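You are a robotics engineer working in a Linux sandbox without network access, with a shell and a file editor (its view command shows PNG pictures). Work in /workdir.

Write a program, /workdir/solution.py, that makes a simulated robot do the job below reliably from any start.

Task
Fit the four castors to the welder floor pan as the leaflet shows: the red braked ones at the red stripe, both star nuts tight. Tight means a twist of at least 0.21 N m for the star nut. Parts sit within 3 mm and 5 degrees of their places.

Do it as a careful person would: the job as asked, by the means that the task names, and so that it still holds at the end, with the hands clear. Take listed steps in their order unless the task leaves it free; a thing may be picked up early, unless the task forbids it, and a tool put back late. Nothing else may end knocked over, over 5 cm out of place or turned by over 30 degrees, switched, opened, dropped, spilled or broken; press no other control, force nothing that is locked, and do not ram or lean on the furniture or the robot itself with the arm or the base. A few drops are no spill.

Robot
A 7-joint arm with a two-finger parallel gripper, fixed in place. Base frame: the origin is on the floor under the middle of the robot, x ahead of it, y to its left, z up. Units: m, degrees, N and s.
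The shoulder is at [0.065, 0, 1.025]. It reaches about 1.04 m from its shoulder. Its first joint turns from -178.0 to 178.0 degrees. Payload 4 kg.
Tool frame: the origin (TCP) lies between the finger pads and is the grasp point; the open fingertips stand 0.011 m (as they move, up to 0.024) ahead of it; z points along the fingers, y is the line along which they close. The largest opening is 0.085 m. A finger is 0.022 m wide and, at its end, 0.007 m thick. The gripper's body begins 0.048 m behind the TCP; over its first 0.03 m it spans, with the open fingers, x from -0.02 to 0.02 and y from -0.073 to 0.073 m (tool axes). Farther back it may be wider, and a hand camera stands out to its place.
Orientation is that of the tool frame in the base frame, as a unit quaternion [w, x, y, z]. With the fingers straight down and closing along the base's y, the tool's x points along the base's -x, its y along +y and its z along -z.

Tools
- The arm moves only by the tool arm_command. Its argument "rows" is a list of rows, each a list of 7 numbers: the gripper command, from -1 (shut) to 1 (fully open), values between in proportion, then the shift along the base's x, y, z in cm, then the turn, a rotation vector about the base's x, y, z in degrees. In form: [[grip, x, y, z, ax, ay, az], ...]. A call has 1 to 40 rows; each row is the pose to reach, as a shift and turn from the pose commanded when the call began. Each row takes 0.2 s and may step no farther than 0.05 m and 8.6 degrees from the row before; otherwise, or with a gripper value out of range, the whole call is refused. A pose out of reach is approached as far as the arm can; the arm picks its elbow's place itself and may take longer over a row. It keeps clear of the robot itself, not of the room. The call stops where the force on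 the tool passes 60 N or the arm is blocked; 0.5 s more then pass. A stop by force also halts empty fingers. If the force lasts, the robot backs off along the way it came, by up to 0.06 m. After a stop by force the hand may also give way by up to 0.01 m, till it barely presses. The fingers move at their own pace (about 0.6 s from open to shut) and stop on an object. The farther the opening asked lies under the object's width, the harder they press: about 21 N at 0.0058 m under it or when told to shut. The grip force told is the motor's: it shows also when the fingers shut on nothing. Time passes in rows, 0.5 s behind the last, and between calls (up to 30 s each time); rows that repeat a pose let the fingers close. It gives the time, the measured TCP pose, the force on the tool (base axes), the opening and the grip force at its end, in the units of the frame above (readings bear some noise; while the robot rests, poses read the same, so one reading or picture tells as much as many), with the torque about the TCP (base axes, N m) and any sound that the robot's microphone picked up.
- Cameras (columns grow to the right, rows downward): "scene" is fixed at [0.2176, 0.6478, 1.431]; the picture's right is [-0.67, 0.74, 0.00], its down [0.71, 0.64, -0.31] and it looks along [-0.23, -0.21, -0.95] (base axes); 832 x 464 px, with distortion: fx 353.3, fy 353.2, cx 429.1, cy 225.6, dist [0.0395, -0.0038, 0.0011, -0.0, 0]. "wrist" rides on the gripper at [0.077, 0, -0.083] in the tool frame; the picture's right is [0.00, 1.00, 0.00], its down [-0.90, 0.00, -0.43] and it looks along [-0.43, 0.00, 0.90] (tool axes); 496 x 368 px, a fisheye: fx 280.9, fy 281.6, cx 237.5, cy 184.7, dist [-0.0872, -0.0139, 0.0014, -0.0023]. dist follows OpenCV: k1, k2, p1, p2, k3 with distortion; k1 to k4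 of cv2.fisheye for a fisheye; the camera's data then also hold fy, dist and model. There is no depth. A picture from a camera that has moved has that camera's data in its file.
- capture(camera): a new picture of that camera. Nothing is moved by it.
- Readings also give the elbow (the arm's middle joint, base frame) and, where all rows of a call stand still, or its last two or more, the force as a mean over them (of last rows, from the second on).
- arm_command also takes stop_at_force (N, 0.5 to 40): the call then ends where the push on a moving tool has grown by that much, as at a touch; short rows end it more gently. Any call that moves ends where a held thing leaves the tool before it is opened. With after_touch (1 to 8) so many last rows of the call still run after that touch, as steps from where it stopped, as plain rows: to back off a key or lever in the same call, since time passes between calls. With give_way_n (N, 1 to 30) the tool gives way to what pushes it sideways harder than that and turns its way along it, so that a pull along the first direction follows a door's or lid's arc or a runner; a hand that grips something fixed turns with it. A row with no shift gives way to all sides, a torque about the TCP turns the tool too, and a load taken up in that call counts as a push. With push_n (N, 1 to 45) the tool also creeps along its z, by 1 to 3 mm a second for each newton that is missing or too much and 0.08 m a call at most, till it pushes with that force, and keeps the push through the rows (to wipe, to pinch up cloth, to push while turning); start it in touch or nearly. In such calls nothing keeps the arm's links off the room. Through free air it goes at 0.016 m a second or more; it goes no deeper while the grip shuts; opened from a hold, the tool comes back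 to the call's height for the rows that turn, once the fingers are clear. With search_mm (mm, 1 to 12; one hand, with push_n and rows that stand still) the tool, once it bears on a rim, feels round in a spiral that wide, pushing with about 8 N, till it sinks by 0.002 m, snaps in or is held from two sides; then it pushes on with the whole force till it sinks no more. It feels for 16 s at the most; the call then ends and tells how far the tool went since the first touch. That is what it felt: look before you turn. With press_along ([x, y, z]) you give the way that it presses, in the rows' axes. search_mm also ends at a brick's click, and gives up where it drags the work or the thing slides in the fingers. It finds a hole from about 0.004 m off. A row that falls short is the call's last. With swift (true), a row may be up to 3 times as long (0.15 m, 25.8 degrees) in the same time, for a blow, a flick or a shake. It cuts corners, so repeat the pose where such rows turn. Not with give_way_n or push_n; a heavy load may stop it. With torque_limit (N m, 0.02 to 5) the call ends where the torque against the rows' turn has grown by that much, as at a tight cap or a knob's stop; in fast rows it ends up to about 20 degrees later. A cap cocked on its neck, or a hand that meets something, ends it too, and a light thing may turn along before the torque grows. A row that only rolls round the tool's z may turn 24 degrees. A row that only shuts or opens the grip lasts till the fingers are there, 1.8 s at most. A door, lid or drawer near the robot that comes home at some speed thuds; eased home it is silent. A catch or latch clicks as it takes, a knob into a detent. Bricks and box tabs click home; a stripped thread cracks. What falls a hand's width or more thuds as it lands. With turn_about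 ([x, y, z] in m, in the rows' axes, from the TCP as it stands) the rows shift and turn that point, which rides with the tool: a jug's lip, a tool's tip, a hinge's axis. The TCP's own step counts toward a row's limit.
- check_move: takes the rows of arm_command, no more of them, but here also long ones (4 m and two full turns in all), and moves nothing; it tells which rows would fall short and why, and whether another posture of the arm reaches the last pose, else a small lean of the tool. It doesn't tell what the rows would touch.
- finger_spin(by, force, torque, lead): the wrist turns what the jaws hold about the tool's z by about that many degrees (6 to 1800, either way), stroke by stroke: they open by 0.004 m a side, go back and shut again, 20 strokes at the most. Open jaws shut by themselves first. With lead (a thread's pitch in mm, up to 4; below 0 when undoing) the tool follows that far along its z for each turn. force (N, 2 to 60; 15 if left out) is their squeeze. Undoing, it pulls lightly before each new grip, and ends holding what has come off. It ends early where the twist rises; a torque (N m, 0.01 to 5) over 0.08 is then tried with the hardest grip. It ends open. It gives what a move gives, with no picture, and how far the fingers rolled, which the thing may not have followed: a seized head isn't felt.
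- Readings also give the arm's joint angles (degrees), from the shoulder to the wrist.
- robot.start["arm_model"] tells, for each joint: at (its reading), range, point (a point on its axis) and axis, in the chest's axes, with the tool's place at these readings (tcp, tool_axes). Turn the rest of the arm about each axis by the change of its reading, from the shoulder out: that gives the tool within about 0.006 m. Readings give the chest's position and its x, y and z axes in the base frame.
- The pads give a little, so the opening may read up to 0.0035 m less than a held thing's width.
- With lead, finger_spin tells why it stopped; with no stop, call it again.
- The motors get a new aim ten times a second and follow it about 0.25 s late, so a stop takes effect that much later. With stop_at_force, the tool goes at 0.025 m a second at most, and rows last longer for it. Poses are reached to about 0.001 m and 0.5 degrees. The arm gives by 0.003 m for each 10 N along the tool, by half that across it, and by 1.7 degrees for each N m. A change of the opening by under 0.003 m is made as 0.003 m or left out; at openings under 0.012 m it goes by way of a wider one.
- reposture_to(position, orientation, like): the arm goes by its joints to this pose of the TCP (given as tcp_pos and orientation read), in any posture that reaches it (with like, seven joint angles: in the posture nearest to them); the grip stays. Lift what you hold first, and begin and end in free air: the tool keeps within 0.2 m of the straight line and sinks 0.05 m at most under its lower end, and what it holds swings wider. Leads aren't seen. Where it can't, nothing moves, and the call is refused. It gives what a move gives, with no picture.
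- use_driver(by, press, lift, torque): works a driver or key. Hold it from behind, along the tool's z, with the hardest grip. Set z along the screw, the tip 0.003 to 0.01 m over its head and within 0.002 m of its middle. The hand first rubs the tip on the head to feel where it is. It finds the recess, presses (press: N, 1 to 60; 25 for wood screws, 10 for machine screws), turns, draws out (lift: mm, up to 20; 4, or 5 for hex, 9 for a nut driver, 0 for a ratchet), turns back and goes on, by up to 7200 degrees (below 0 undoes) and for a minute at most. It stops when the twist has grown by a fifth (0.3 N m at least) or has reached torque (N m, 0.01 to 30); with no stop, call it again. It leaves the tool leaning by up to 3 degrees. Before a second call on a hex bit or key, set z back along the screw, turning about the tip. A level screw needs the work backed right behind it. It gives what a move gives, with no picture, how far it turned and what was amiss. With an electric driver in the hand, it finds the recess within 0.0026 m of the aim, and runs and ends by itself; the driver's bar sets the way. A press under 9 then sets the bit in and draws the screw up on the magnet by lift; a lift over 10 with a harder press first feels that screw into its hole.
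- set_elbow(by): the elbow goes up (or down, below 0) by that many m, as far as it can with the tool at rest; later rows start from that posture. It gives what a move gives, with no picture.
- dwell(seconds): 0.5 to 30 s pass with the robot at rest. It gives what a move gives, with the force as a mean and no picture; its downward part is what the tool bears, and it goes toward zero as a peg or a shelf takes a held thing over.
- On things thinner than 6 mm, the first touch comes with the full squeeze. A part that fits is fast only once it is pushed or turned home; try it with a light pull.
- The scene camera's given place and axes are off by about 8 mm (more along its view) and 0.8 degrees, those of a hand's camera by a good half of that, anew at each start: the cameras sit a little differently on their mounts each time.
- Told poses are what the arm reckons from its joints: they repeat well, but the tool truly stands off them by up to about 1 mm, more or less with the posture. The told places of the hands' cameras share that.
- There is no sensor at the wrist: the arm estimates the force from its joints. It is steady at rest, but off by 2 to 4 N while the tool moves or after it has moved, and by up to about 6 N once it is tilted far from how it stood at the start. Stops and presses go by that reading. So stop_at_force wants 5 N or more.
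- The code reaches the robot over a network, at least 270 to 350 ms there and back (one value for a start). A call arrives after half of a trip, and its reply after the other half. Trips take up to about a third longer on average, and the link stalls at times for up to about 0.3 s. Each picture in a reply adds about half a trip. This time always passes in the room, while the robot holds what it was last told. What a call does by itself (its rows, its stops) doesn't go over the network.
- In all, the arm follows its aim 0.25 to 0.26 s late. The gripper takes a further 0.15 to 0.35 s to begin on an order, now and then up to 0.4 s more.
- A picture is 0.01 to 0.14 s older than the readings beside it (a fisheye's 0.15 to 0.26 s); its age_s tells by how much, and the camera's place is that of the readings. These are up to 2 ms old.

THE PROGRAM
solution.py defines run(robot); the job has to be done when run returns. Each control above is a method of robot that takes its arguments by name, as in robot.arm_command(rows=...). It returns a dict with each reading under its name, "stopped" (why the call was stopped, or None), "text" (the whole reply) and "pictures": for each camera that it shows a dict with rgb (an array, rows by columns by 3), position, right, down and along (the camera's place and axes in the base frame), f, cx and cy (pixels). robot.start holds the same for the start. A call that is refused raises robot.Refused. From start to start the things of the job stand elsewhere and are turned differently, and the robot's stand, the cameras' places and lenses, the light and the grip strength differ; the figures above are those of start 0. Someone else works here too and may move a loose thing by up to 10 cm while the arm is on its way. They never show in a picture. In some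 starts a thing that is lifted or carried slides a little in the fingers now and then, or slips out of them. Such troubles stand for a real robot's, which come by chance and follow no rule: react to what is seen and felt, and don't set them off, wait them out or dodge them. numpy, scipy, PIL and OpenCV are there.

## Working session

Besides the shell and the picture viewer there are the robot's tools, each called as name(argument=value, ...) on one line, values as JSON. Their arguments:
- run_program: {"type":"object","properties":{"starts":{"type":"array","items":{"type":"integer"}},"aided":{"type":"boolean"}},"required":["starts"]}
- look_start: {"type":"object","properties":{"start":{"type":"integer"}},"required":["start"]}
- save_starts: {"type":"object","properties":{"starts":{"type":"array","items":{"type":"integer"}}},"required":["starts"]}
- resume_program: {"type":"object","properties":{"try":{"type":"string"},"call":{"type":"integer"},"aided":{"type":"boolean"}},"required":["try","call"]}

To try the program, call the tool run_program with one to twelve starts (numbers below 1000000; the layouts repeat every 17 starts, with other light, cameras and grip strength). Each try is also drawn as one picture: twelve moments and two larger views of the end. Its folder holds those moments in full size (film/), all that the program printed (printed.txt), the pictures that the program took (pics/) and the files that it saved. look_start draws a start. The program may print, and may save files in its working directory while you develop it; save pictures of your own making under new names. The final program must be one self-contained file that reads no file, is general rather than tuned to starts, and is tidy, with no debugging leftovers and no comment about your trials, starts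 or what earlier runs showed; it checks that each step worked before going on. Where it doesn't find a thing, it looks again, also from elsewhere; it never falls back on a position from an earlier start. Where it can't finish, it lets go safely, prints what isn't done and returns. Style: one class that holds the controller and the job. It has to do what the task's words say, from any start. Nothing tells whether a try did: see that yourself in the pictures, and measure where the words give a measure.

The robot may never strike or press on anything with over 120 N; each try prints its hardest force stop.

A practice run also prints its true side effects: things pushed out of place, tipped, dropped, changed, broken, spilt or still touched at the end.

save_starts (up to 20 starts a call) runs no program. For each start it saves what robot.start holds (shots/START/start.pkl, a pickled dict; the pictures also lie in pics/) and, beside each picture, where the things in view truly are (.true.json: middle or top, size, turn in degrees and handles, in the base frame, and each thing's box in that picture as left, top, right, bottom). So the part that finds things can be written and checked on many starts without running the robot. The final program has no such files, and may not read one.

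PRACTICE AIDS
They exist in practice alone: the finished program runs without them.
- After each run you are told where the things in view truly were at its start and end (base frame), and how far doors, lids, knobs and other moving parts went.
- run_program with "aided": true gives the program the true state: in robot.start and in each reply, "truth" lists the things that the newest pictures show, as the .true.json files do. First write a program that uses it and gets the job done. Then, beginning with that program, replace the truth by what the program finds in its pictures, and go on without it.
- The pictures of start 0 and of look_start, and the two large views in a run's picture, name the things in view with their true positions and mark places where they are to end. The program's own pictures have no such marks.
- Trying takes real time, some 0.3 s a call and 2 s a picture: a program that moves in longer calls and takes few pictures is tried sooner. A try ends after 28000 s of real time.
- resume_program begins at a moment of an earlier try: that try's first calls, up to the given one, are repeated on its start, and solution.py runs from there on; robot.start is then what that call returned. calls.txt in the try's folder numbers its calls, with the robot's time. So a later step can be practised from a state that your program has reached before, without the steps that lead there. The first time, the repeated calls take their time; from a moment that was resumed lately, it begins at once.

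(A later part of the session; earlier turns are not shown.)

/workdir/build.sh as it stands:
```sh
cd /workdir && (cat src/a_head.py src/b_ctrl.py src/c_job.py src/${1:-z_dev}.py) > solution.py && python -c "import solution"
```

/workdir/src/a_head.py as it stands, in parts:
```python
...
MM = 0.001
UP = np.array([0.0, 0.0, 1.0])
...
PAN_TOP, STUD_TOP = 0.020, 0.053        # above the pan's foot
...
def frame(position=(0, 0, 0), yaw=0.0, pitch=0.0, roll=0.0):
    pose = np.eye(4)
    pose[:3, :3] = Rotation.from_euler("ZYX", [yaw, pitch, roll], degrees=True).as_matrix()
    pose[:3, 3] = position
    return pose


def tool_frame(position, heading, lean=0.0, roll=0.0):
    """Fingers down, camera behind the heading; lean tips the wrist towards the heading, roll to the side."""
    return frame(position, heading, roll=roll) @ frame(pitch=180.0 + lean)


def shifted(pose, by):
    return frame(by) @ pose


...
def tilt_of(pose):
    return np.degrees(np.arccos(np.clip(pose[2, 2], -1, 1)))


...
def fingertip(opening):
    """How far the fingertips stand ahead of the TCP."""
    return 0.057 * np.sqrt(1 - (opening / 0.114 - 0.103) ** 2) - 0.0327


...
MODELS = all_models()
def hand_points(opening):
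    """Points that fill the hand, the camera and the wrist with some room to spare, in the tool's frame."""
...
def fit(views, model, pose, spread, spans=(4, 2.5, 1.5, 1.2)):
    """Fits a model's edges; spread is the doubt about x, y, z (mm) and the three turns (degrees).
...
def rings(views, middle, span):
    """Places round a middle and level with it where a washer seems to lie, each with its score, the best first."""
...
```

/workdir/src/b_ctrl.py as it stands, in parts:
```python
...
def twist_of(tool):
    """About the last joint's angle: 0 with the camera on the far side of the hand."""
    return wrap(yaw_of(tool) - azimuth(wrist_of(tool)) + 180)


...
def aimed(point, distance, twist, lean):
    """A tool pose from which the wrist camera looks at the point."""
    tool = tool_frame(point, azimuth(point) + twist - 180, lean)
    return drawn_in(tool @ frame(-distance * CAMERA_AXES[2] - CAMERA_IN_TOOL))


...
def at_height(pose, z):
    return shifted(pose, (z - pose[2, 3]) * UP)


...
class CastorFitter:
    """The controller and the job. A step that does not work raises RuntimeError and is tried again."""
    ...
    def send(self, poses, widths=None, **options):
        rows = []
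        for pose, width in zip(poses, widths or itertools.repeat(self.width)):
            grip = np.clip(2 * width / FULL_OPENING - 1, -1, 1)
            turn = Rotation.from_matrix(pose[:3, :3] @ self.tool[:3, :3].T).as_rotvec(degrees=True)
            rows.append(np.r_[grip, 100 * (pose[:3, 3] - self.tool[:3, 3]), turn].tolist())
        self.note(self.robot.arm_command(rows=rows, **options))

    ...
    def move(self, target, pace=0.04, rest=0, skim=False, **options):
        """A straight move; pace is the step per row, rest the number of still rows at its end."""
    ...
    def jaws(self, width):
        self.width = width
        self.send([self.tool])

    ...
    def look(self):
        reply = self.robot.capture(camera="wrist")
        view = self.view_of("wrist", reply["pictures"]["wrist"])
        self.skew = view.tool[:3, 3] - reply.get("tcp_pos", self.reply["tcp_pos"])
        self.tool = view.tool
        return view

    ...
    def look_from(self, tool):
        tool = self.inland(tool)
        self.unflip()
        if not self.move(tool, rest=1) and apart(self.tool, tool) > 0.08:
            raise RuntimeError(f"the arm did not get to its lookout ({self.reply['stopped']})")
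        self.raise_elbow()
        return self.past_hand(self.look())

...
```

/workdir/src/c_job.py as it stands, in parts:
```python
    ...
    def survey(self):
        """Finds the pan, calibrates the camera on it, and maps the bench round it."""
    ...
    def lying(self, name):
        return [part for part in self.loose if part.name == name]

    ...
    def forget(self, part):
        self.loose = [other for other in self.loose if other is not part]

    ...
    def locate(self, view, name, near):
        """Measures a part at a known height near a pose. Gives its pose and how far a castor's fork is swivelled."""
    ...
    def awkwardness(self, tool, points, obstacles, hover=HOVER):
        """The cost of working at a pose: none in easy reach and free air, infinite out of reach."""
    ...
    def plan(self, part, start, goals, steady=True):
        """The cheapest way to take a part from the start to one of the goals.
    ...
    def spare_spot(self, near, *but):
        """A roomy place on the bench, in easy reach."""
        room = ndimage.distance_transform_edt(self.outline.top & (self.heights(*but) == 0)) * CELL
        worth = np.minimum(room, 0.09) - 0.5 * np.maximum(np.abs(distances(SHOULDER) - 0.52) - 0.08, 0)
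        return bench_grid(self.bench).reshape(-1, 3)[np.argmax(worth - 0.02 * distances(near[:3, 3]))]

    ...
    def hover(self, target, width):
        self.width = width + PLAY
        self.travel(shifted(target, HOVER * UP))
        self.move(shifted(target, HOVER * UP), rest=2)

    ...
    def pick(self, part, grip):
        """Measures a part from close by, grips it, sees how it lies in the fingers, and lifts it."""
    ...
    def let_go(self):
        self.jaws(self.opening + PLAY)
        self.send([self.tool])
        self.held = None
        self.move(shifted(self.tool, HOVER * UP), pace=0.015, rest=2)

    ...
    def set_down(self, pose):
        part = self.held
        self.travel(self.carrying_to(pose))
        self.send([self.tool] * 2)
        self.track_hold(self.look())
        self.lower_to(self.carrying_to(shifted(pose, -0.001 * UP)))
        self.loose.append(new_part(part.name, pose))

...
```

```bash
cd /workdir; cat > src/z_test.py <<'EOF'


def run(robot):
    f = CastorFitter(robot)
    f.survey()
    rng = np.random.default_rng(int(f.bench * 1e8))
    on_pan = rng.random() < 0.5
    part = f.lying("washer")[0]
    home = f.pan[:3, 3] + PAN_TOP * UP if on_pan else f.spare_spot(f.pan)
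    way = f.plan(part, part.pose, [frame(home + 0.004 * UP, yaw) for yaw in range(0, 360, 15)])
    f.pick(part, way.grip); f.set_down(way.goal)
    f.forget(f.loose[-1])
    pose = frame(home)
    variants = [(15, 10.5, 6, 0), (30, 10.5, 6, 0), (15, 10.5, 12, 0), (30, 10.5, 12, 0), (15, 10.5, 6, 21), (30, 10.5, 6, 21), (15, 8, 9, 20), (25, 8.5, 9, 20)]
    obstacles, points = f.obstacles(), hand_points(0.04)
    def tool_for(pose, heading, lean, aside):
        aside = aside * MM * np.sign(lean)
        tool = tool_frame(pose[:3, 3] + (0.0004 + (0.011 - abs(aside)) * np.sin(np.radians(abs(lean)))) * UP, heading, lean)
        return tool @ frame((aside, 0, -fingertip(0.024)))
    for k in range(32):
        if k % 8 == 0:
            order = rng.permutation(8)
        lean, aside, push, ask = variants[order[k % 8]]
        try:
            options = [(f.awkwardness(tool_for(pose, h, s * lean, aside), points, obstacles) + rng.uniform(0, 0.5), h, s) for h in range(0, 360, 15) for s in (-1, 1)]
            cost, h, s = min(options)
            if cost > 10:
                print("no room"); continue
            f.hover(tool_for(pose, h, s * lean, aside), 0.024)
            view = f.look()
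            found = rings([view], pose[:3, 3], 0.03)
            if not found or found[0][0] < 0.4:
                found = rings([f.look_from(aimed(pose[:3, 3], 0.22, 0, 10))], pose[:3, 3], 0.06)
                pose = found[0][1]
                f.hover(tool_for(pose, h, s * lean, aside), 0.024); view = f.look()
            else:
                pose = found[0][1]
            pose, _ = f.locate(view, "washer", pose)
            target = tool_for(pose, h, s * lean, aside)
            f.move(shifted(target, 0.04 * UP)); f.jaws(0.029)
            f.move(shifted(target, 0.006 * UP), pace=0.01, rest=1, stop_at_force=10)
            f.move(shifted(target, -0.006 * UP), pace=0.001, stop_at_force=5)
            f.send([f.tool] * 4, push_n=push, press_along=[0, 0, -1])
            down = (f.tool[:3, 3] - target[:3, 3]) / MM
            local = f.tool[:3, :3].T @ (down * [1, 1, 0])
            f.width = ask * MM
            f.send([f.tool] * 5, push_n=push, press_along=[0, 0, -1])
            shut = ((f.tool[2, 3] - target[2, 3]) / MM, f.opening / MM, f.reply["grip_force"])
            f.move(shifted(f.tool, 0.008 * UP), pace=0.004)
            if ask:
                f.jaws(0.0)
            f.move(shifted(f.tool, 0.01 * UP), pace=0.005, rest=1)
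            ok = abs(f.opening - 0.023) < 0.002
            tilt = ""
            if ok:
                v = f.look(); was = f.tool @ np.linalg.inv(target) @ pose
                got = fit([v], MODELS["washer"], was, (1.5, 1.5, 1.5, 3, 3, 0.02), (3, 2, 1.5, 1.2))
                tilt = "tilt %.0f share %.2f" % (tilt_of(got[0]), got[1])
            print("R", lean, aside, push, ask, "pan" if on_pan else "bench", s, "OK" if ok else "FAIL", "down", down.round(1), local[:2].round(1), "shut z%.1f o%.1f g%.0f" % shut, "o%.1f" % (f.opening / MM), tilt, round(twist_of(target)), flush=True)
            if ok:
                back = shifted(target, np.r_[np.clip(home - pose[:3, 3], -0.03, 0.03)[:2], 0])
                f.move(at_height(back, f.tool[2, 3])); f.move(shifted(back, 0.002 * UP), pace=0.005, rest=1)
                pose = shifted(pose, back[:3, 3] - target[:3, 3])
                f.let_go()
            else:
                f.move(shifted(f.tool, 0.04 * UP))
        except Exception as e:
            print("error", e); f.move(shifted(f.tool, 0.04 * UP))
    print("\n" * 3 + "." * 700)
EOF
sh build.sh z_test; python -c "import solution"
```

```text
(no output)
```

run_program(starts=[231,2,7,12,13])

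```text
start 231: the program ran to its end; ended at 1033 s after 626 calls; force stops 0; side effects: none; picture: runs/071_start231/film.png
truly, at the start (base frame, m): welder floor pan middle [0.4, 0.513, 0.756], turned -45.0 degrees; braked castor middle [0.45, 0.306, 0.732], turned 45.0 degrees; braked castor middle [0.135, 0.685, 0.732], turned -41.0 degrees; clamp bar middle [0.211, 0.586, 0.739], turned -73.0 degrees; wide washer middle [0.297, 0.323, 0.746], turned -42.0 degrees; plain castor middle [0.282, 0.78, 0.732], turned 105.0 degrees; plain castor middle [0.59, 0.417, 0.732], turned 145.0 degrees; clamp bar middle [0.477, 0.186, 0.739], turned 30.0 degrees; wide washer middle [0.34, 0.284, 0.746], turned -42.0 degrees; star nut middle [0.221, 0.331, 0.736], turned -85.0 degrees; star nut middle [0.267, 0.381, 0.736], turned 89.0 degrees; braked castor wheel middle [0.46, 0.316, 0.771], turned to -0.0 degrees (shut 0.0, open 360.0); braked castor fork middle [0.453, 0.31, 0.752], turned to 0.0 degrees (shut 0.0, open 360.0); braked castor pedal middle [0.474, 0.33, 0.742], turned to -0.0 degrees (shut 0.0, open 24.0); washer rest middle [0.318, 0.304, 0.737], turned -42.0 degrees; plain castor wheel middle [0.578, 0.425, 0.771], turned to -0.0 degrees (shut 0.0, open 360.0)
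truly, at the end (base frame, m): welder floor pan middle [0.4, 0.513, 0.756], turned -45.0 degrees; braked castor middle [0.45, 0.306, 0.732], turned 45.0 degrees; braked castor middle [0.135, 0.685, 0.732], turned -41.0 degrees; clamp bar middle [0.211, 0.586, 0.739], turned -73.0 degrees; wide washer middle [0.399, 0.512, 0.751], turned -41.0 degrees; plain castor middle [0.282, 0.78, 0.732], turned 105.0 degrees; plain castor middle [0.59, 0.417, 0.732], turned 145.0 degrees; clamp bar middle [0.477, 0.186, 0.739], turned 30.0 degrees; wide washer middle [0.34, 0.284, 0.746], turned -42.0 degrees; star nut middle [0.221, 0.331, 0.736], turned -85.0 degrees; star nut middle [0.267, 0.381, 0.736], turned 89.0 degrees; plain castor wheel middle [0.578, 0.425, 0.771], turned to -0.0 degrees (shut 0.0, open 360.0); braked castor wheel middle [0.46, 0.316, 0.771], turned to -0.0 degrees (shut 0.0, open 360.0); braked castor pedal middle [0.474, 0.33, 0.742], turned to -0.0 degrees (shut 0.0, open 24.0); plain castor fork middle [0.586, 0.42, 0.752], turned to 0.0 degrees (shut 0.0, open 360.0); braked castor fork middle [0.453, 0.31, 0.752], turned to 0.0 degrees (shut 0.0, open 360.0)
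truly, parts that move: braked castor wheel turns from 0 (shut) to 360 (open) degrees: -0 at the start, -0 to -0 on the way, -0 at the end; braked castor fork turns from 0 (shut) to 360 (open) degrees: 0 at the start, 0 to 0 on the way, 0 at the end; braked castor pedal turns from 0 (shut) to 24 (open) degrees: -0 at the start, -0 to -0 on the way, -0 at the end; plain castor wheel turns from 0 (shut) to 360 (open) degrees: -0 at the start, -0 to -0 on the way, -0 at the end; plain castor fork turns from 0 (shut) to 360 (open) degrees: 0 at the start, 0 to 0 on the way, 0 at the end
 0.3 -1.5] [0.3 0.1] shut z-1.0 o23.5 g37 o0.0  21
R 25 8.5 9 20 pan -1 OK down [-0.1  0.1 -1.3] [-0.1 -0.1] shut z-0.6 o22.9 g19 o22.9 tilt 2 share 1.00 -61
R 30 10.5 6 21 pan -1 OK down [ 0.5 -0.  -0.8] [ 0.4 -0.1] shut z-0.4 o22.9 g18 o22.9 tilt 5 share 0.61 -59
R 25 8.5 9 20 pan -1 FAIL down [ 0.5  0.1 -1.4] [ 0.4 -0.2] shut z-1.2 o22.9 g20 o0.0  -61
R 15 10.5 6 21 pan -1 FAIL down [-0.5  0.2 -1. ] [-0.3 -0.4] shut z1.6 o21.1 g0 o0.0  -24
R 30 10.5 6 21 pan -1 FAIL down [ 0.2 -0.4 -1.1] [0.3 0.2] shut z0.7 o21.1 g4 o0.0  -74
R 15 10.5 12 0 pan 1 FAIL down [-0.6  0.2 -1.4] [-0.3 -0.6] shut z1.1 o0.0 g30 o0.0  -15
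R 15 8 9 20 pan 1 FAIL down [-0.  -0.3 -1. ] [-0.1  0.3] shut z2.0 o19.6 g0 o0.0  -50
R 15 10.5 6 0 pan -1 OK down [-0.1  0.3 -1.2] [-0.1 -0.3] shut z-0.5 o22.9 g38 o22.9 tilt 0 share 0.83 -53
R 30 10.5 12 0 pan -1 OK down [ 0.8  0.5 -0.4] [-0.2  0.9] shut z0.1 o22.9 g40 o22.9 tilt 0 share 0.88 65
R 30 10.5 6 0 pan 1 FAIL down [ 0.7 -0.  -1. ] [-0.   0.7] shut z1.7 o0.0 g30 o0.0  43
R 15 8 9 20 pan -1 OK down [ 0.4  0.8 -0.9] [0.6 0.6] shut z-0.5 o22.9 g19 o22.9 tilt 1 share 0.86 42
R 30 10.5 6 0 pan 1 FAIL down [ 0.2  0.2 -1.3] [0.2 0.2] shut z-1.0 o0.0 g30 o0.0  43
R 15 10.5 6 21 pan -1 FAIL down [ 0.3  0.4 -1. ] [ 0.3 -0.4] shut z0.6 o21.1 g0 o0.0  -50
R 30 10.5 6 21 pan -1 OK down [ 0.3  0.7 -0.9] [0.2 0.7] shut z-0.4 o22.9 g18 o22.9 tilt 1 share 0.72 66
R 15 10.5 12 0 pan 1 OK down [ 0.5  0.5 -1. ] [0.4 0.6] shut z0.1 o22.4 g40 o22.4 tilt 2 share 0.67 54
R 30 10.5 12 0 pan 1 FAIL down [-0.   0.1 -1. ] [-0.  -0.1] shut z-0.2 o23.1 g36 o0.0  -54
R 25 8.5 9 20 pan 1 OK down [ 0.7  0.2 -1.3] [0.  0.7] shut z-0.8 o22.9 g19 o22.9 tilt 1 share 0.65 59
R 15 10.5 6 0 pan -1 OK down [ 0.5  0.  -1.3] [-0.1  0.5] shut z-0.7 o22.9 g37 o22.9 tilt 1 share 0.81 43



............................................................................................................................................................................................................................................................................................................................................................................................................................................................................................................................................................................................................................................................................................................................

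start 2: the program ran to its end; ended at 965 s after 588 calls; force stops 0; side effects: none; picture: runs/071_start2/film.png
truly, at the start (base frame, m): welder floor pan middle [0.326, 0.466, 0.756], turned -44.0 degrees; braked castor middle [0.379, 0.226, 0.732], turned 32.0 degrees; braked castor middle [0.17, 0.584, 0.732], turned -47.0 degrees; clamp bar middle [0.095, 0.744, 0.739], turned 142.0 degrees; wide washer middle [0.171, 0.421, 0.746], turned -43.0 degrees; plain castor middle [0.371, 0.678, 0.732], turned 115.0 degrees; plain castor middle [0.617, 0.365, 0.732], turned -133.0 degrees; clamp bar middle [0.456, 0.576, 0.739], turned -137.0 degrees; wide washer middle [0.213, 0.381, 0.746], turned -43.0 degrees; star nut middle [0.067, 0.482, 0.736], turned -167.0 degrees; star nut middle [0.29, 0.295, 0.736], turned -157.0 degrees; washer rest middle [0.192, 0.401, 0.737], turned -43.0 degrees; braked castor wheel middle [0.18, 0.574, 0.771], turned to -0.0 degrees (shut 0.0, open 360.0); braked castor pedal middle [0.194, 0.559, 0.742], turned to -0.0 degrees (shut 0.0, open 24.0); braked castor fork middle [0.174, 0.58, 0.752], turned to 0.0 degrees (shut 0.0, open 360.0); braked castor wheel middle [0.391, 0.234, 0.771], turned to -0.0 degrees (shut 0.0, open 360.0)
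truly, at the end (base frame, m): welder floor pan middle [0.326, 0.467, 0.756], turned -44.0 degrees; braked castor middle [0.379, 0.226, 0.732], turned 32.0 degrees; braked castor middle [0.17, 0.584, 0.732], turned -47.0 degrees; clamp bar middle [0.095, 0.744, 0.739], turned 142.0 degrees; wide washer middle [0.171, 0.421, 0.746], turned -43.0 degrees; plain castor middle [0.371, 0.678, 0.732], turned 115.0 degrees; plain castor middle [0.617, 0.365, 0.732], turned -133.0 degrees; clamp bar middle [0.456, 0.576, 0.739], turned -137.0 degrees; wide washer middle [0.327, 0.464, 0.751], turned -20.0 degrees; star nut middle [0.067, 0.482, 0.736], turned -167.0 degrees; star nut middle [0.29, 0.295, 0.736], turned -157.0 degrees; washer rest middle [0.192, 0.401, 0.737], turned -43.0 degrees; braked castor pedal middle [0.194, 0.559, 0.742], turned to -0.0 degrees (shut 0.0, open 24.0); braked castor wheel middle [0.18, 0.574, 0.771], turned to -0.0 degrees (shut 0.0, open 360.0); braked castor fork middle [0.174, 0.58, 0.752], turned to 0.0 degrees (shut 0.0, open 360.0); plain castor fork middle [0.369, 0.682, 0.752], turned to 0.0 degrees (shut 0.0, open 360.0)
truly, parts that move: braked castor wheel turns from 0 (shut) to 360 (open) degrees: -0 at the start, -0 to -0 on the way, -0 at the end; braked castor pedal turns from 0 (shut) to 24 (open) degrees: -0 at the start, -0 to -0 on the way, -0 at the end; braked castor fork turns from 0 (shut) to 360 (open) degrees: 0 at the start, 0 to 0 on the way, 0 at the end; braked castor wheel turns from 0 (shut) to 360 (open) degrees: -0 at the start, -0 to -0 on the way, -0 at the end; braked castor wheel turns from 0 (shut) to 360 (open) degrees: -0 at the start, -0 to -0 on the way, -0 at the end; plain castor wheel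 turns from 0 (shut) to 360 (open) degrees: -0 at the start, -0 to -0 on the way, -0 at the end; plain castor fork turns from 0 (shut) to 360 (open) degrees: 0 at the start, 0 to 0 on the way, 0 at the end; braked castor fork turns from 0 (shut) to 360 (open) degrees: 0 at the start, 0 to 0 on the way, 0 at the end
hut z0.1 o22.7 g19 o0.0  -50
R 30 10.5 12 0 pan -1 OK down [ 0.1  0.3 -0.4] [0.2 0.2] shut z-0.1 o22.7 g32 o22.7 tilt 1 share 0.91 34
R 30 10.5 6 0 pan -1 FAIL down [ 0.4  0.4 -0.5] [ 0.2 -0.4] shut z2.3 o0.0 g24 o0.0  -61
R 30 10.5 12 0 pan -1 OK down [ 0.  -0.5 -0.4] [-0.3  0.4] shut z0.2 o22.7 g32 o22.7 tilt 1 share 0.72 -13
R 15 8 9 20 pan -1 OK down [ 0.7  0.1 -0.3] [0.2 0.7] shut z0.1 o22.7 g19 o22.7 tilt 1 share 0.81 12
R 15 10.5 6 0 pan -1 FAIL down [ 0.3 -0.4 -0.5] [0.1 0.5] shut z2.1 o0.0 g24 o0.0  -40
R 30 10.5 6 21 pan -1 FAIL down [ 0.7 -0.1 -0.4] [0.5 0.5] shut z1.8 o19.2 g0 o0.0  -24
R 15 10.5 6 21 pan -1 OK down [ 0.3  0.6 -0.4] [ 0.4 -0.5] shut z0.1 o22.7 g19 o22.7 tilt 1 share 0.88 -41
R 15 10.5 12 0 pan -1 OK down [ 0.3  0.3 -0.4] [0.1 0.4] shut z0.3 o22.7 g34 o22.7 tilt 1 share 0.82 53
R 30 10.5 6 0 pan -1 OK down [-0.2  0.6 -0.4] [-0.  -0.7] shut z0.1 o22.7 g32 o22.7 tilt 1 share 0.91 -36
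R 25 8.5 9 20 pan -1 FAIL down [-0.1  0.3 -0.4] [-0.1 -0.3] shut z1.8 o18.9 g8 o0.0  -63
R 30 10.5 6 0 pan 1 OK down [ 0.1  0.6 -0.4] [ 0.2 -0.6] shut z-0.1 o22.7 g31 o22.7 tilt 1 share 0.82 -61
R 15 10.5 6 0 pan 1 FAIL down [-0.2  0.3 -0.3] [ 0.1 -0.3] shut z2.2 o0.0 g24 o0.0  -1
R 30 10.5 6 21 pan -1 OK down [ 0.5  0.4 -0.1] [0.1 0.6] shut z0.2 o22.7 g18 o22.7 tilt 1 share 0.91 48
R 25 8.5 9 20 pan -1 FAIL down [ 0.   0.1 -0.5] [ 0.1 -0.1] shut z1.7 o21.3 g0 o0.0  -13
R 30 10.5 12 0 pan -1 OK down [ 0.6  0.4 -0.4] [0.4 0.6] shut z0.0 o22.7 g33 o22.7 tilt 2 share 0.83 23
R 15 10.5 6 21 pan -1 OK down [ 0.   0.1 -0.1] [0.1 0. ] shut z0.3 o22.7 g19 o22.7 tilt 1 share 0.78 26
R 15 10.5 12 0 pan -1 OK down [ 0.8  0.1 -0.5] [0.1 0.8] shut z0.2 o22.7 g34 o22.7 tilt 0 share 0.87 26
R 15 8 9 20 pan 1 FAIL down [ 0.3  0.4 -0.8] [ 0.5 -0.1] shut z2.0 o20.5 g0 o0.0  -18



............................................................................................................................................................................................................................................................................................................................................................................................................................................................................................................................................................................................................................................................................................................................

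start 7: the program ran to its end; ended at 1078 s after 620 calls; force stops 0; side effects: none; picture: runs/071_start7/film.png
truly, at the start (base frame, m): welder floor pan middle [0.402, 0.552, 0.756], turned -41.0 degrees; braked castor middle [0.433, 0.284, 0.732], turned 28.0 degrees; braked castor middle [0.16, 0.558, 0.732], turned -87.0 degrees; clamp bar middle [0.117, 0.665, 0.739], turned 97.0 degrees; wide washer middle [0.243, 0.421, 0.746], turned -50.0 degrees; plain castor middle [0.238, 0.725, 0.732], turned -79.0 degrees; plain castor middle [0.542, 0.379, 0.732], turned -16.0 degrees; clamp bar middle [0.328, 0.291, 0.739], turned -133.0 degrees; wide washer middle [0.281, 0.377, 0.746], turned -50.0 degrees; star nut middle [0.213, 0.498, 0.736], turned 6.0 degrees; star nut middle [0.482, 0.335, 0.736], turned 160.0 degrees; braked castor wheel middle [0.446, 0.291, 0.771], turned to -0.0 degrees (shut 0.0, open 360.0); braked castor fork middle [0.438, 0.287, 0.752], turned to 0.0 degrees (shut 0.0, open 360.0); braked castor pedal middle [0.464, 0.3, 0.742], turned to -0.0 degrees (shut 0.0, open 24.0); plain castor wheel middle [0.556, 0.375, 0.771], turned to -0.0 degrees (shut 0.0, open 360.0); plain castor fork middle [0.547, 0.377, 0.752], turned to 0.0 degrees (shut 0.0, open 360.0)
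truly, at the end (base frame, m): welder floor pan middle [0.403, 0.553, 0.756], turned -41.0 degrees; braked castor middle [0.16, 0.558, 0.732], turned -87.0 degrees; clamp bar middle [0.117, 0.665, 0.739], turned 97.0 degrees; wide washer middle [0.243, 0.421, 0.746], turned -50.0 degrees; plain castor middle [0.238, 0.725, 0.732], turned -79.0 degrees; plain castor middle [0.542, 0.379, 0.732], turned -16.0 degrees; clamp bar middle [0.328, 0.291, 0.739], turned -133.0 degrees; wide washer middle [0.402, 0.552, 0.751], turned -90.0 degrees; star nut middle [0.213, 0.498, 0.736], turned 6.0 degrees; star nut middle [0.482, 0.335, 0.736], turned 160.0 degrees; washer rest middle [0.262, 0.399, 0.737], turned -50.0 degrees; castor base leaflet middle [0.543, 0.746, 0.863], turned -46.0 degrees; plain castor wheel middle [0.24, 0.711, 0.771], turned to -0.0 degrees (shut 0.0, open 360.0); plain castor fork middle [0.547, 0.377, 0.752], turned to 0.0 degrees (shut 0.0, open 360.0); plain castor wheel middle [0.556, 0.375, 0.771], turned to -0.0 degrees (shut 0.0, open 360.0); braked castor wheel middle [0.161, 0.544, 0.771], turned to -0.0 degrees (shut 0.0, open 360.0)
truly, parts that move: braked castor wheel turns from 0 (shut) to 360 (open) degrees: -0 at the start, -0 to -0 on the way, -0 at the end; braked castor fork turns from 0 (shut) to 360 (open) degrees: 0 at the start, 0 to 0 on the way, 0 at the end; braked castor pedal turns from 0 (shut) to 24 (open) degrees: -0 at the start, -0 to -0 on the way, -0 at the end; plain castor wheel turns from 0 (shut) to 360 (open) degrees: -0 at the start, -0 to -0 on the way, -0 at the end; plain castor fork turns from 0 (shut) to 360 (open) degrees: 0 at the start, 0 to 0 on the way, 0 at the end; plain castor wheel turns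 from 0 (shut) to 360 (open) degrees: -0 at the start, -0 to -0 on the way, -0 at the end; plain castor wheel turns from 0 (shut) to 360 (open) degrees: -0 at the start, -0 to -0 on the way, -0 at the end; braked castor wheel turns from 0 (shut) to 360 (open) degrees: -0 at the start, -0 to -0 on the way, -0 at the end
.5 12 0 pan 1 FAIL down [ 0.5  0.5 -1.4] [ 0.6 -0.2] shut z-0.6 o23.2 g19 o0.0  -37
R 15 8 9 20 pan 1 OK down [ 0.2  0.4 -1.3] [ 0.4 -0.3] shut z-0.3 o22.7 g18 o22.4 tilt 1 share 0.92 -32
R 25 8.5 9 20 pan 1 OK down [-0.1  1.4 -1.1] [ 0.6 -1.2] shut z-0.4 o22.7 g5 o22.7 tilt 1 share 0.93 -35
R 15 10.5 6 21 pan 1 OK down [-0.   0.5 -0.8] [ 0.2 -0.4] shut z-0.3 o22.7 g4 o22.7 tilt 1 share 0.79 -32
R 15 10.5 12 0 pan 1 OK down [ 1.1  1.3 -0.7] [1.5 0.7] shut z-0.3 o22.7 g20 o22.7 tilt 1 share 0.80 19
R 30 10.5 12 0 pan 1 FAIL down [ 0.5  0.8 -1. ] [0.7 0.5] shut z-0.6 o23.2 g21 o0.0  41
R 30 10.5 6 21 pan 1 FAIL down [ 0.8  0.6 -1.1] [0.3 0.9] shut z-0.7 o23.2 g2 o0.0  58
R 30 10.5 6 0 pan 1 OK down [ 0.   0.7 -1. ] [ 0.3 -0.6] shut z-0.5 o22.7 g20 o22.7 tilt 1 share 0.77 -37
R 25 8.5 9 20 pan 1 OK down [-0.3  0.5 -0.8] [ 0.  -0.5] shut z-0.5 o22.7 g20 o22.7 tilt 1 share 0.95 -35
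R 15 8 9 20 pan 1 FAIL down [ 0.5  0.6 -0.7] [0.7 0.3] shut z2.2 o20.0 g0 o0.0  19
R 15 10.5 6 0 pan 1 FAIL down [ 0.6  0.4 -1.3] [0.  0.7] shut z1.6 o0.0 g0 o0.0  68
R 15 10.5 6 0 pan 1 FAIL down [ 1.2  0.1 -1.1] [0.4 1.1] shut z1.8 o0.0 g17 o0.0  19
R 30 10.5 12 0 pan 1 FAIL down [-0.4  0.2 -1.2] [ 0.2 -0.4] shut z-0.8 o23.2 g20 o0.0  41
R 30 10.5 6 0 pan 1 FAIL down [ 0.3  0.7 -0.9] [0.6 0.3] shut z-0.8 o22.7 g20 o0.0  41
R 15 8 9 20 pan 1 FAIL down [-0.1  0.5 -0.6] [ 0.3 -0.4] shut z-0.0 o23.5 g6 o0.0  -15
R 15 10.5 6 21 pan 1 FAIL down [-0.2  0.4 -0.9] [ 0.2 -0.4] shut z-0.5 o23.5 g4 o0.0  -15
R 25 8.5 9 20 pan 1 FAIL down [-0.4  0.6 -0.9] [ 0.3 -0.6] shut z-0.3 o22.7 g19 o0.0  2
R 15 10.5 12 0 pan 1 OK down [-0.1  1.  -1.1] [ 0.2 -1. ] shut z-0.4 o22.7 g20 o22.7 tilt 1 share 0.90 -48
R 30 10.5 6 21 pan 1 OK down [ 0.5 -0.2 -0.6] [-0.2  0.5] shut z-0.5 o22.7 g2 o22.7 tilt 1 share 0.68 41



............................................................................................................................................................................................................................................................................................................................................................................................................................................................................................................................................................................................................................................................................................................................

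start 12: the program ran to its end; ended at 954 s after 564 calls; force stops 0; side effects: none; picture: runs/071_start12/film.png
truly, at the start (base frame, m): welder floor pan middle [0.379, 0.41, 0.756], turned -39.0 degrees; braked castor middle [0.438, 0.185, 0.732], turned 179.0 degrees; braked castor middle [0.118, 0.446, 0.732], turned -50.0 degrees; clamp bar middle [0.042, 0.509, 0.739], turned -8.0 degrees; wide washer middle [0.191, 0.364, 0.746], turned -35.0 degrees; plain castor middle [0.145, 0.585, 0.732], turned -106.0 degrees; plain castor middle [0.582, 0.306, 0.732], turned 6.0 degrees; clamp bar middle [0.452, 0.062, 0.739], turned -91.0 degrees; wide washer middle [0.239, 0.33, 0.746], turned -35.0 degrees; star nut middle [0.107, 0.347, 0.736], turned -130.0 degrees; star nut middle [0.312, 0.211, 0.736], turned -161.0 degrees; braked castor wheel middle [0.424, 0.185, 0.771], turned to -0.0 degrees (shut 0.0, open 360.0); braked castor fork middle [0.433, 0.185, 0.752], turned to 0.0 degrees (shut 0.0, open 360.0); plain castor wheel middle [0.596, 0.308, 0.771], turned to -0.0 degrees (shut 0.0, open 360.0); plain castor fork middle [0.587, 0.307, 0.752], turned to 0.0 degrees (shut 0.0, open 360.0); braked castor pedal middle [0.403, 0.186, 0.742], turned to -0.0 degrees (shut 0.0, open 24.0)
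truly, at the end (base frame, m): welder floor pan middle [0.379, 0.411, 0.756], turned -39.0 degrees; braked castor middle [0.438, 0.185, 0.732], turned 179.0 degrees; braked castor middle [0.118, 0.446, 0.732], turned -50.0 degrees; clamp bar middle [0.042, 0.509, 0.739], turned -8.0 degrees; wide washer middle [0.378, 0.403, 0.751], turned -28.0 degrees; plain castor middle [0.145, 0.585, 0.732], turned -106.0 degrees; plain castor middle [0.582, 0.306, 0.732], turned 6.0 degrees; clamp bar middle [0.452, 0.062, 0.739], turned -91.0 degrees; wide washer middle [0.239, 0.33, 0.746], turned -35.0 degrees; star nut middle [0.107, 0.347, 0.736], turned -130.0 degrees; star nut middle [0.312, 0.211, 0.736], turned -161.0 degrees; washer rest middle [0.215, 0.347, 0.737], turned -35.0 degrees; braked castor wheel middle [0.424, 0.185, 0.771], turned to -0.0 degrees (shut 0.0, open 360.0); braked castor fork middle [0.433, 0.185, 0.752], turned to 0.0 degrees (shut 0.0, open 360.0); plain castor fork middle [0.587, 0.307, 0.752], turned to 0.0 degrees (shut 0.0, open 360.0); plain castor wheel middle [0.596, 0.308, 0.771], turned to -0.0 degrees (shut 0.0, open 360.0)
truly, parts that move: braked castor wheel turns from 0 (shut) to 360 (open) degrees: -0 at the start, -0 to -0 on the way, -0 at the end; braked castor fork turns from 0 (shut) to 360 (open) degrees: 0 at the start, 0 to 0 on the way, 0 at the end; plain castor wheel turns from 0 (shut) to 360 (open) degrees: -0 at the start, -0 to -0 on the way, -0 at the end; plain castor fork turns from 0 (shut) to 360 (open) degrees: 0 at the start, 0 to 0 on the way, 0 at the end; braked castor pedal turns from 0 (shut) to 24 (open) degrees: -0 at the start, -0 to -0 on the way, -0 at the end; braked castor wheel turns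 from 0 (shut) to 360 (open) degrees: -0 at the start, -0 to -0 on the way, -0 at the end; braked castor wheel turns from 0 (shut) to 360 (open) degrees: -0 at the start, -0 to -0 on the way, -0 at the end; braked castor pedal turns from 0 (shut) to 24 (open) degrees: -0 at the start, -0 to -0 on the way, -0 at the end
-0.6] [-0.1  0.3] shut z-0.1 o22.9 g24 o22.9 tilt 0 share 0.88 20
R 15 8 9 20 pan 1 FAIL down [-0.1  0.1 -0.8] [ 0.  -0.1] shut z1.5 o19.3 g8 o0.0  9
R 30 10.5 6 21 pan -1 FAIL down [ 0.6  0.2 -0.4] [ 0.6 -0. ] shut z0.0 o22.9 g17 o0.0  -29
R 15 10.5 6 0 pan 1 FAIL down [-0.   0.6 -0.6] [ 0.3 -0.6] shut z1.8 o0.0 g18 o0.0  -27
R 30 10.5 6 21 pan -1 OK down [ 0.3 -0.1 -0.5] [-0.3  0.2] shut z-0.1 o22.9 g18 o22.9 tilt 0 share 0.95 53
R 25 8.5 9 20 pan -1 FAIL down [-0.   0.5 -0.9] [-0.  -0.5] shut z2.0 o16.4 g0 o0.0  -43
R 15 10.5 12 0 pan -1 FAIL down [ 0.1  0.4 -0.8] [ 0.1 -0.4] shut z1.5 o22.0 g20 o0.0  -47
R 15 10.5 6 0 pan 1 FAIL down [ 0.2  0.2 -0.8] [0.1 0.3] shut z1.7 o0.0 g14 o0.0  60
R 15 10.5 6 21 pan -1 FAIL down [ 0.1  0.4 -0.7] [0.4 0. ] shut z2.3 o21.2 g1 o0.0  20
R 30 10.5 12 0 pan -1 FAIL down [ 0.   0.5 -0.8] [ 0.4 -0.2] shut z1.5 o0.0 g1 o0.0  6
R 30 10.5 6 0 pan -1 OK down [ 0.3  0.  -0.7] [0.2 0.2] shut z-0.4 o22.9 g22 o22.9 tilt 2 share 0.75 -5
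R 15 8 9 20 pan 1 FAIL down [-0.1 -0.2 -0.8] [-0.2 -0.1] shut z2.3 o20.3 g0 o0.0  43
R 30 10.5 6 0 pan -1 FAIL down [ 0.4  0.2 -0.4] [0.3 0.3] shut z1.7 o0.0 g1 o0.0  17
R 15 10.5 6 0 pan -1 OK down [ 0.8 -0.3 -0.7] [-0.6  0.5] shut z-0.3 o22.9 g24 o22.9 tilt 1 share 0.86 60
R 30 10.5 6 21 pan -1 FAIL down [ 0.1  0.1 -0.7] [0.1 0.2] shut z-0.0 o22.0 g4 o0.0  41
R 15 10.5 6 21 pan 1 FAIL down [ 0.1  0.7 -0.6] [ 0.6 -0.3] shut z2.3 o21.2 g0 o0.0  9
R 15 10.5 12 0 pan 1 OK down [-0.1 -0.3 -1.2] [-0.2  0.3] shut z-0.5 o22.9 g22 o22.9 tilt 1 share 0.80 -43
R 30 10.5 12 0 pan -1 FAIL down [ 0.3 -0.  -0.6] [0.1 0.3] shut z1.8 o0.0 g5 o0.0  17
R 15 8 9 20 pan -1 FAIL down [ 0.3  0.6 -0.7] [ 0.5 -0.3] shut z0.3 o20.0 g9 o0.0  -19
R 25 8.5 9 20 pan -1 FAIL down [ 0.6  1.  -0.6] [0.9 0.6] shut z0.4 o20.3 g0 o0.0  30



............................................................................................................................................................................................................................................................................................................................................................................................................................................................................................................................................................................................................................................................................................................................

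start 13: the program ran to its end; ended at 1081 s after 618 calls; force stops 0; side effects: none; picture: runs/071_start13/film.png
truly, at the start (base frame, m): welder floor pan middle [0.399, 0.557, 0.756], turned -48.0 degrees; braked castor middle [0.519, 0.277, 0.732], turned -17.0 degrees; braked castor middle [0.188, 0.602, 0.732], turned 142.0 degrees; clamp bar middle [0.083, 0.63, 0.739], turned -155.0 degrees; wide washer middle [0.236, 0.427, 0.746], turned -37.0 degrees; plain castor middle [0.234, 0.717, 0.732], turned -23.0 degrees; plain castor middle [0.669, 0.506, 0.732], turned -23.0 degrees; clamp bar middle [0.429, 0.19, 0.739], turned 81.0 degrees; wide washer middle [0.282, 0.392, 0.746], turned -37.0 degrees; star nut middle [0.158, 0.49, 0.736], turned -52.0 degrees; star nut middle [0.426, 0.344, 0.736], turned -155.0 degrees; washer rest middle [0.259, 0.409, 0.737], turned -37.0 degrees; braked castor wheel middle [0.177, 0.611, 0.771], turned to -0.0 degrees (shut 0.0, open 360.0); braked castor fork middle [0.184, 0.605, 0.752], turned to 0.0 degrees (shut 0.0, open 360.0); braked castor pedal middle [0.161, 0.623, 0.742], turned to -0.0 degrees (shut 0.0, open 24.0); plain castor wheel middle [0.247, 0.711, 0.771], turned to -0.0 degrees (shut 0.0, open 360.0)
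truly, at the end (base frame, m): welder floor pan middle [0.4, 0.558, 0.756], turned -48.0 degrees; braked castor middle [0.519, 0.277, 0.732], turned -17.0 degrees; braked castor middle [0.188, 0.602, 0.732], turned 142.0 degrees; clamp bar middle [0.083, 0.63, 0.739], turned -155.0 degrees; wide washer middle [0.403, 0.555, 0.751], turned -38.0 degrees; plain castor middle [0.234, 0.717, 0.732], turned -23.0 degrees; plain castor middle [0.669, 0.506, 0.732], turned -23.0 degrees; clamp bar middle [0.429, 0.19, 0.739], turned 81.0 degrees; wide washer middle [0.282, 0.392, 0.746], turned -37.0 degrees; star nut middle [0.158, 0.49, 0.736], turned -52.0 degrees; star nut middle [0.426, 0.344, 0.736], turned -155.0 degrees; plain castor wheel middle [0.247, 0.711, 0.771], turned to -0.0 degrees (shut 0.0, open 360.0); castor base leaflet middle [0.538, 0.761, 0.863], turned -51.0 degrees; washer rest middle [0.259, 0.409, 0.737], turned -37.0 degrees; braked castor fork middle [0.184, 0.605, 0.752], turned to 0.0 degrees (shut 0.0, open 360.0); plain castor fork middle [0.238, 0.715, 0.752], turned to 0.0 degrees (shut 0.0, open 360.0)
truly, parts that move: braked castor wheel turns from 0 (shut) to 360 (open) degrees: -0 at the start, -0 to -0 on the way, -0 at the end; braked castor fork turns from 0 (shut) to 360 (open) degrees: 0 at the start, 0 to 0 on the way, 0 at the end; braked castor pedal turns from 0 (shut) to 24 (open) degrees: -0 at the start, -0 to -0 on the way, -0 at the end; plain castor wheel turns from 0 (shut) to 360 (open) degrees: -0 at the start, -0 to -0 on the way, -0 at the end; plain castor fork turns from 0 (shut) to 360 (open) degrees: 0 at the start, 0 to 0 on the way, 0 at the end; braked castor fork turns from 0 (shut) to 360 (open) degrees: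 0 at the start, 0 to 0 on the way, 0 at the end; braked castor wheel turns from 0 (shut) to 360 (open) degrees: -0 at the start, -0 to -0 on the way, -0 at the end; braked castor fork turns from 0 (shut) to 360 (open) degrees: 0 at the start, 0 to 0 on the way, 0 at the end
 0.5  0.2 -1.2] [0.2 0.5] shut z0.7 o21.7 g20 o0.0  35
R 25 8.5 9 20 pan 1 FAIL down [ 0.4  0.8 -1.4] [ 0.8 -0. ] shut z-0.9 o22.7 g20 o0.0  1
R 30 10.5 12 0 pan 1 OK down [ 0.   0.6 -1.3] [ 0.3 -0.5] shut z-0.8 o22.7 g20 o22.7 tilt 1 share 0.87 -38
R 30 10.5 6 0 pan 1 OK down [ 0.   0.7 -1.2] [ 0.3 -0.6] shut z-0.5 o22.7 g21 o22.7 tilt 1 share 0.74 -37
R 15 10.5 12 0 pan 1 OK down [-0.1  0.7 -1.2] [ 0.3 -0.7] shut z-0.7 o22.7 g20 o22.7 tilt 1 share 0.92 -33
R 15 10.5 6 21 pan 1 OK down [ 0.2  0.4 -1.1] [ 0.4 -0.1] shut z-1.1 o22.7 g3 o22.7 tilt 1 share 0.85 1
R 30 10.5 12 0 pan 1 OK down [ 0.5  0.1 -1.6] [0.  0.5] shut z-1.3 o22.7 g21 o22.7 tilt 1 share 0.70 58
R 25 8.5 9 20 pan 1 FAIL down [ 0.7  0.3 -1.5] [0.4 0.6] shut z-1.0 o22.7 g20 o0.0  20
R 15 8 9 20 pan 1 FAIL down [ 1.   0.4 -1.8] [0.3 1. ] shut z1.4 o19.9 g0 o0.0  35
R 15 10.5 6 0 pan 1 FAIL down [ 0.6  0.6 -1.9] [0.6 0.6] shut z0.8 o2.4 g1 o0.0  35
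R 30 10.5 6 21 pan 1 FAIL down [ 0.3  0.2 -1.3] [ 0.3 -0.1] shut z-0.9 o23.4 g4 o0.0  -55
R 15 10.5 6 0 pan 1 OK down [ 0.6  0.3 -1.5] [0.3 0.6] shut z-1.1 o22.7 g21 o22.7 tilt 1 share 0.75 35
R 15 10.5 12 0 pan 1 OK down [ 0.7  0.4 -1.7] [0.4 0.8] shut z-1.1 o22.7 g21 o22.7 tilt 0 share 0.87 35
R 15 8 9 20 pan 1 OK down [-0.2  0.2 -1.3] [ 0.2 -0.2] shut z-1.0 o22.7 g20 o22.7 tilt 2 share 0.79 35
R 30 10.5 12 0 pan 1 OK down [ 0.8  0.1 -1.4] [0.1 0.8] shut z-0.8 o22.7 g20 o22.7 tilt 1 share 0.73 40
R 25 8.5 9 20 pan 1 OK down [ 0.2  0.2 -1.3] [0.2 0.1] shut z-0.8 o22.7 g5 o22.7 tilt 1 share 0.72 1
R 30 10.5 6 21 pan 1 FAIL down [ 0.2  0.7 -1.1] [ 0.4 -0.5] shut z-0.8 o23.1 g3 o0.0  -38
R 30 10.5 6 0 pan 1 FAIL down [ 0.2  0.8 -1.2] [ 0.5 -0.6] shut z-0.8 o22.7 g19 o0.0  -37
R 15 10.5 6 21 pan 1 FAIL down [ 0.2  0.6 -1.5] [0.6 0.2] shut z1.7 o21.7 g0 o0.0  35



............................................................................................................................................................................................................................................................................................................................................................................................................................................................................................................................................................................................................................................................................................................................
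```

```bash
cd /workdir; sh build.sh z_final; cat runs/071_*/printed.txt | grep "^R" | awk '{k=$2" "$3" "$4" "$5; n[k]++; if($8=="OK")o[k]++} END{for(k in n)print k, o[k]+0"/"n[k]}' | sort; cat runs/071_*/printed.txt | grep -v "^R" | grep -v "^\.\|^$" | sort | uniq -c
```

```text
15 10.5 12 0 12/20
15 10.5 6 0 8/20
15 10.5 6 21 9/20
15 8 9 20 4/20
25 8.5 9 20 5/20
30 10.5 12 0 11/20
30 10.5 6 0 11/20
30 10.5 6 21 9/20
```

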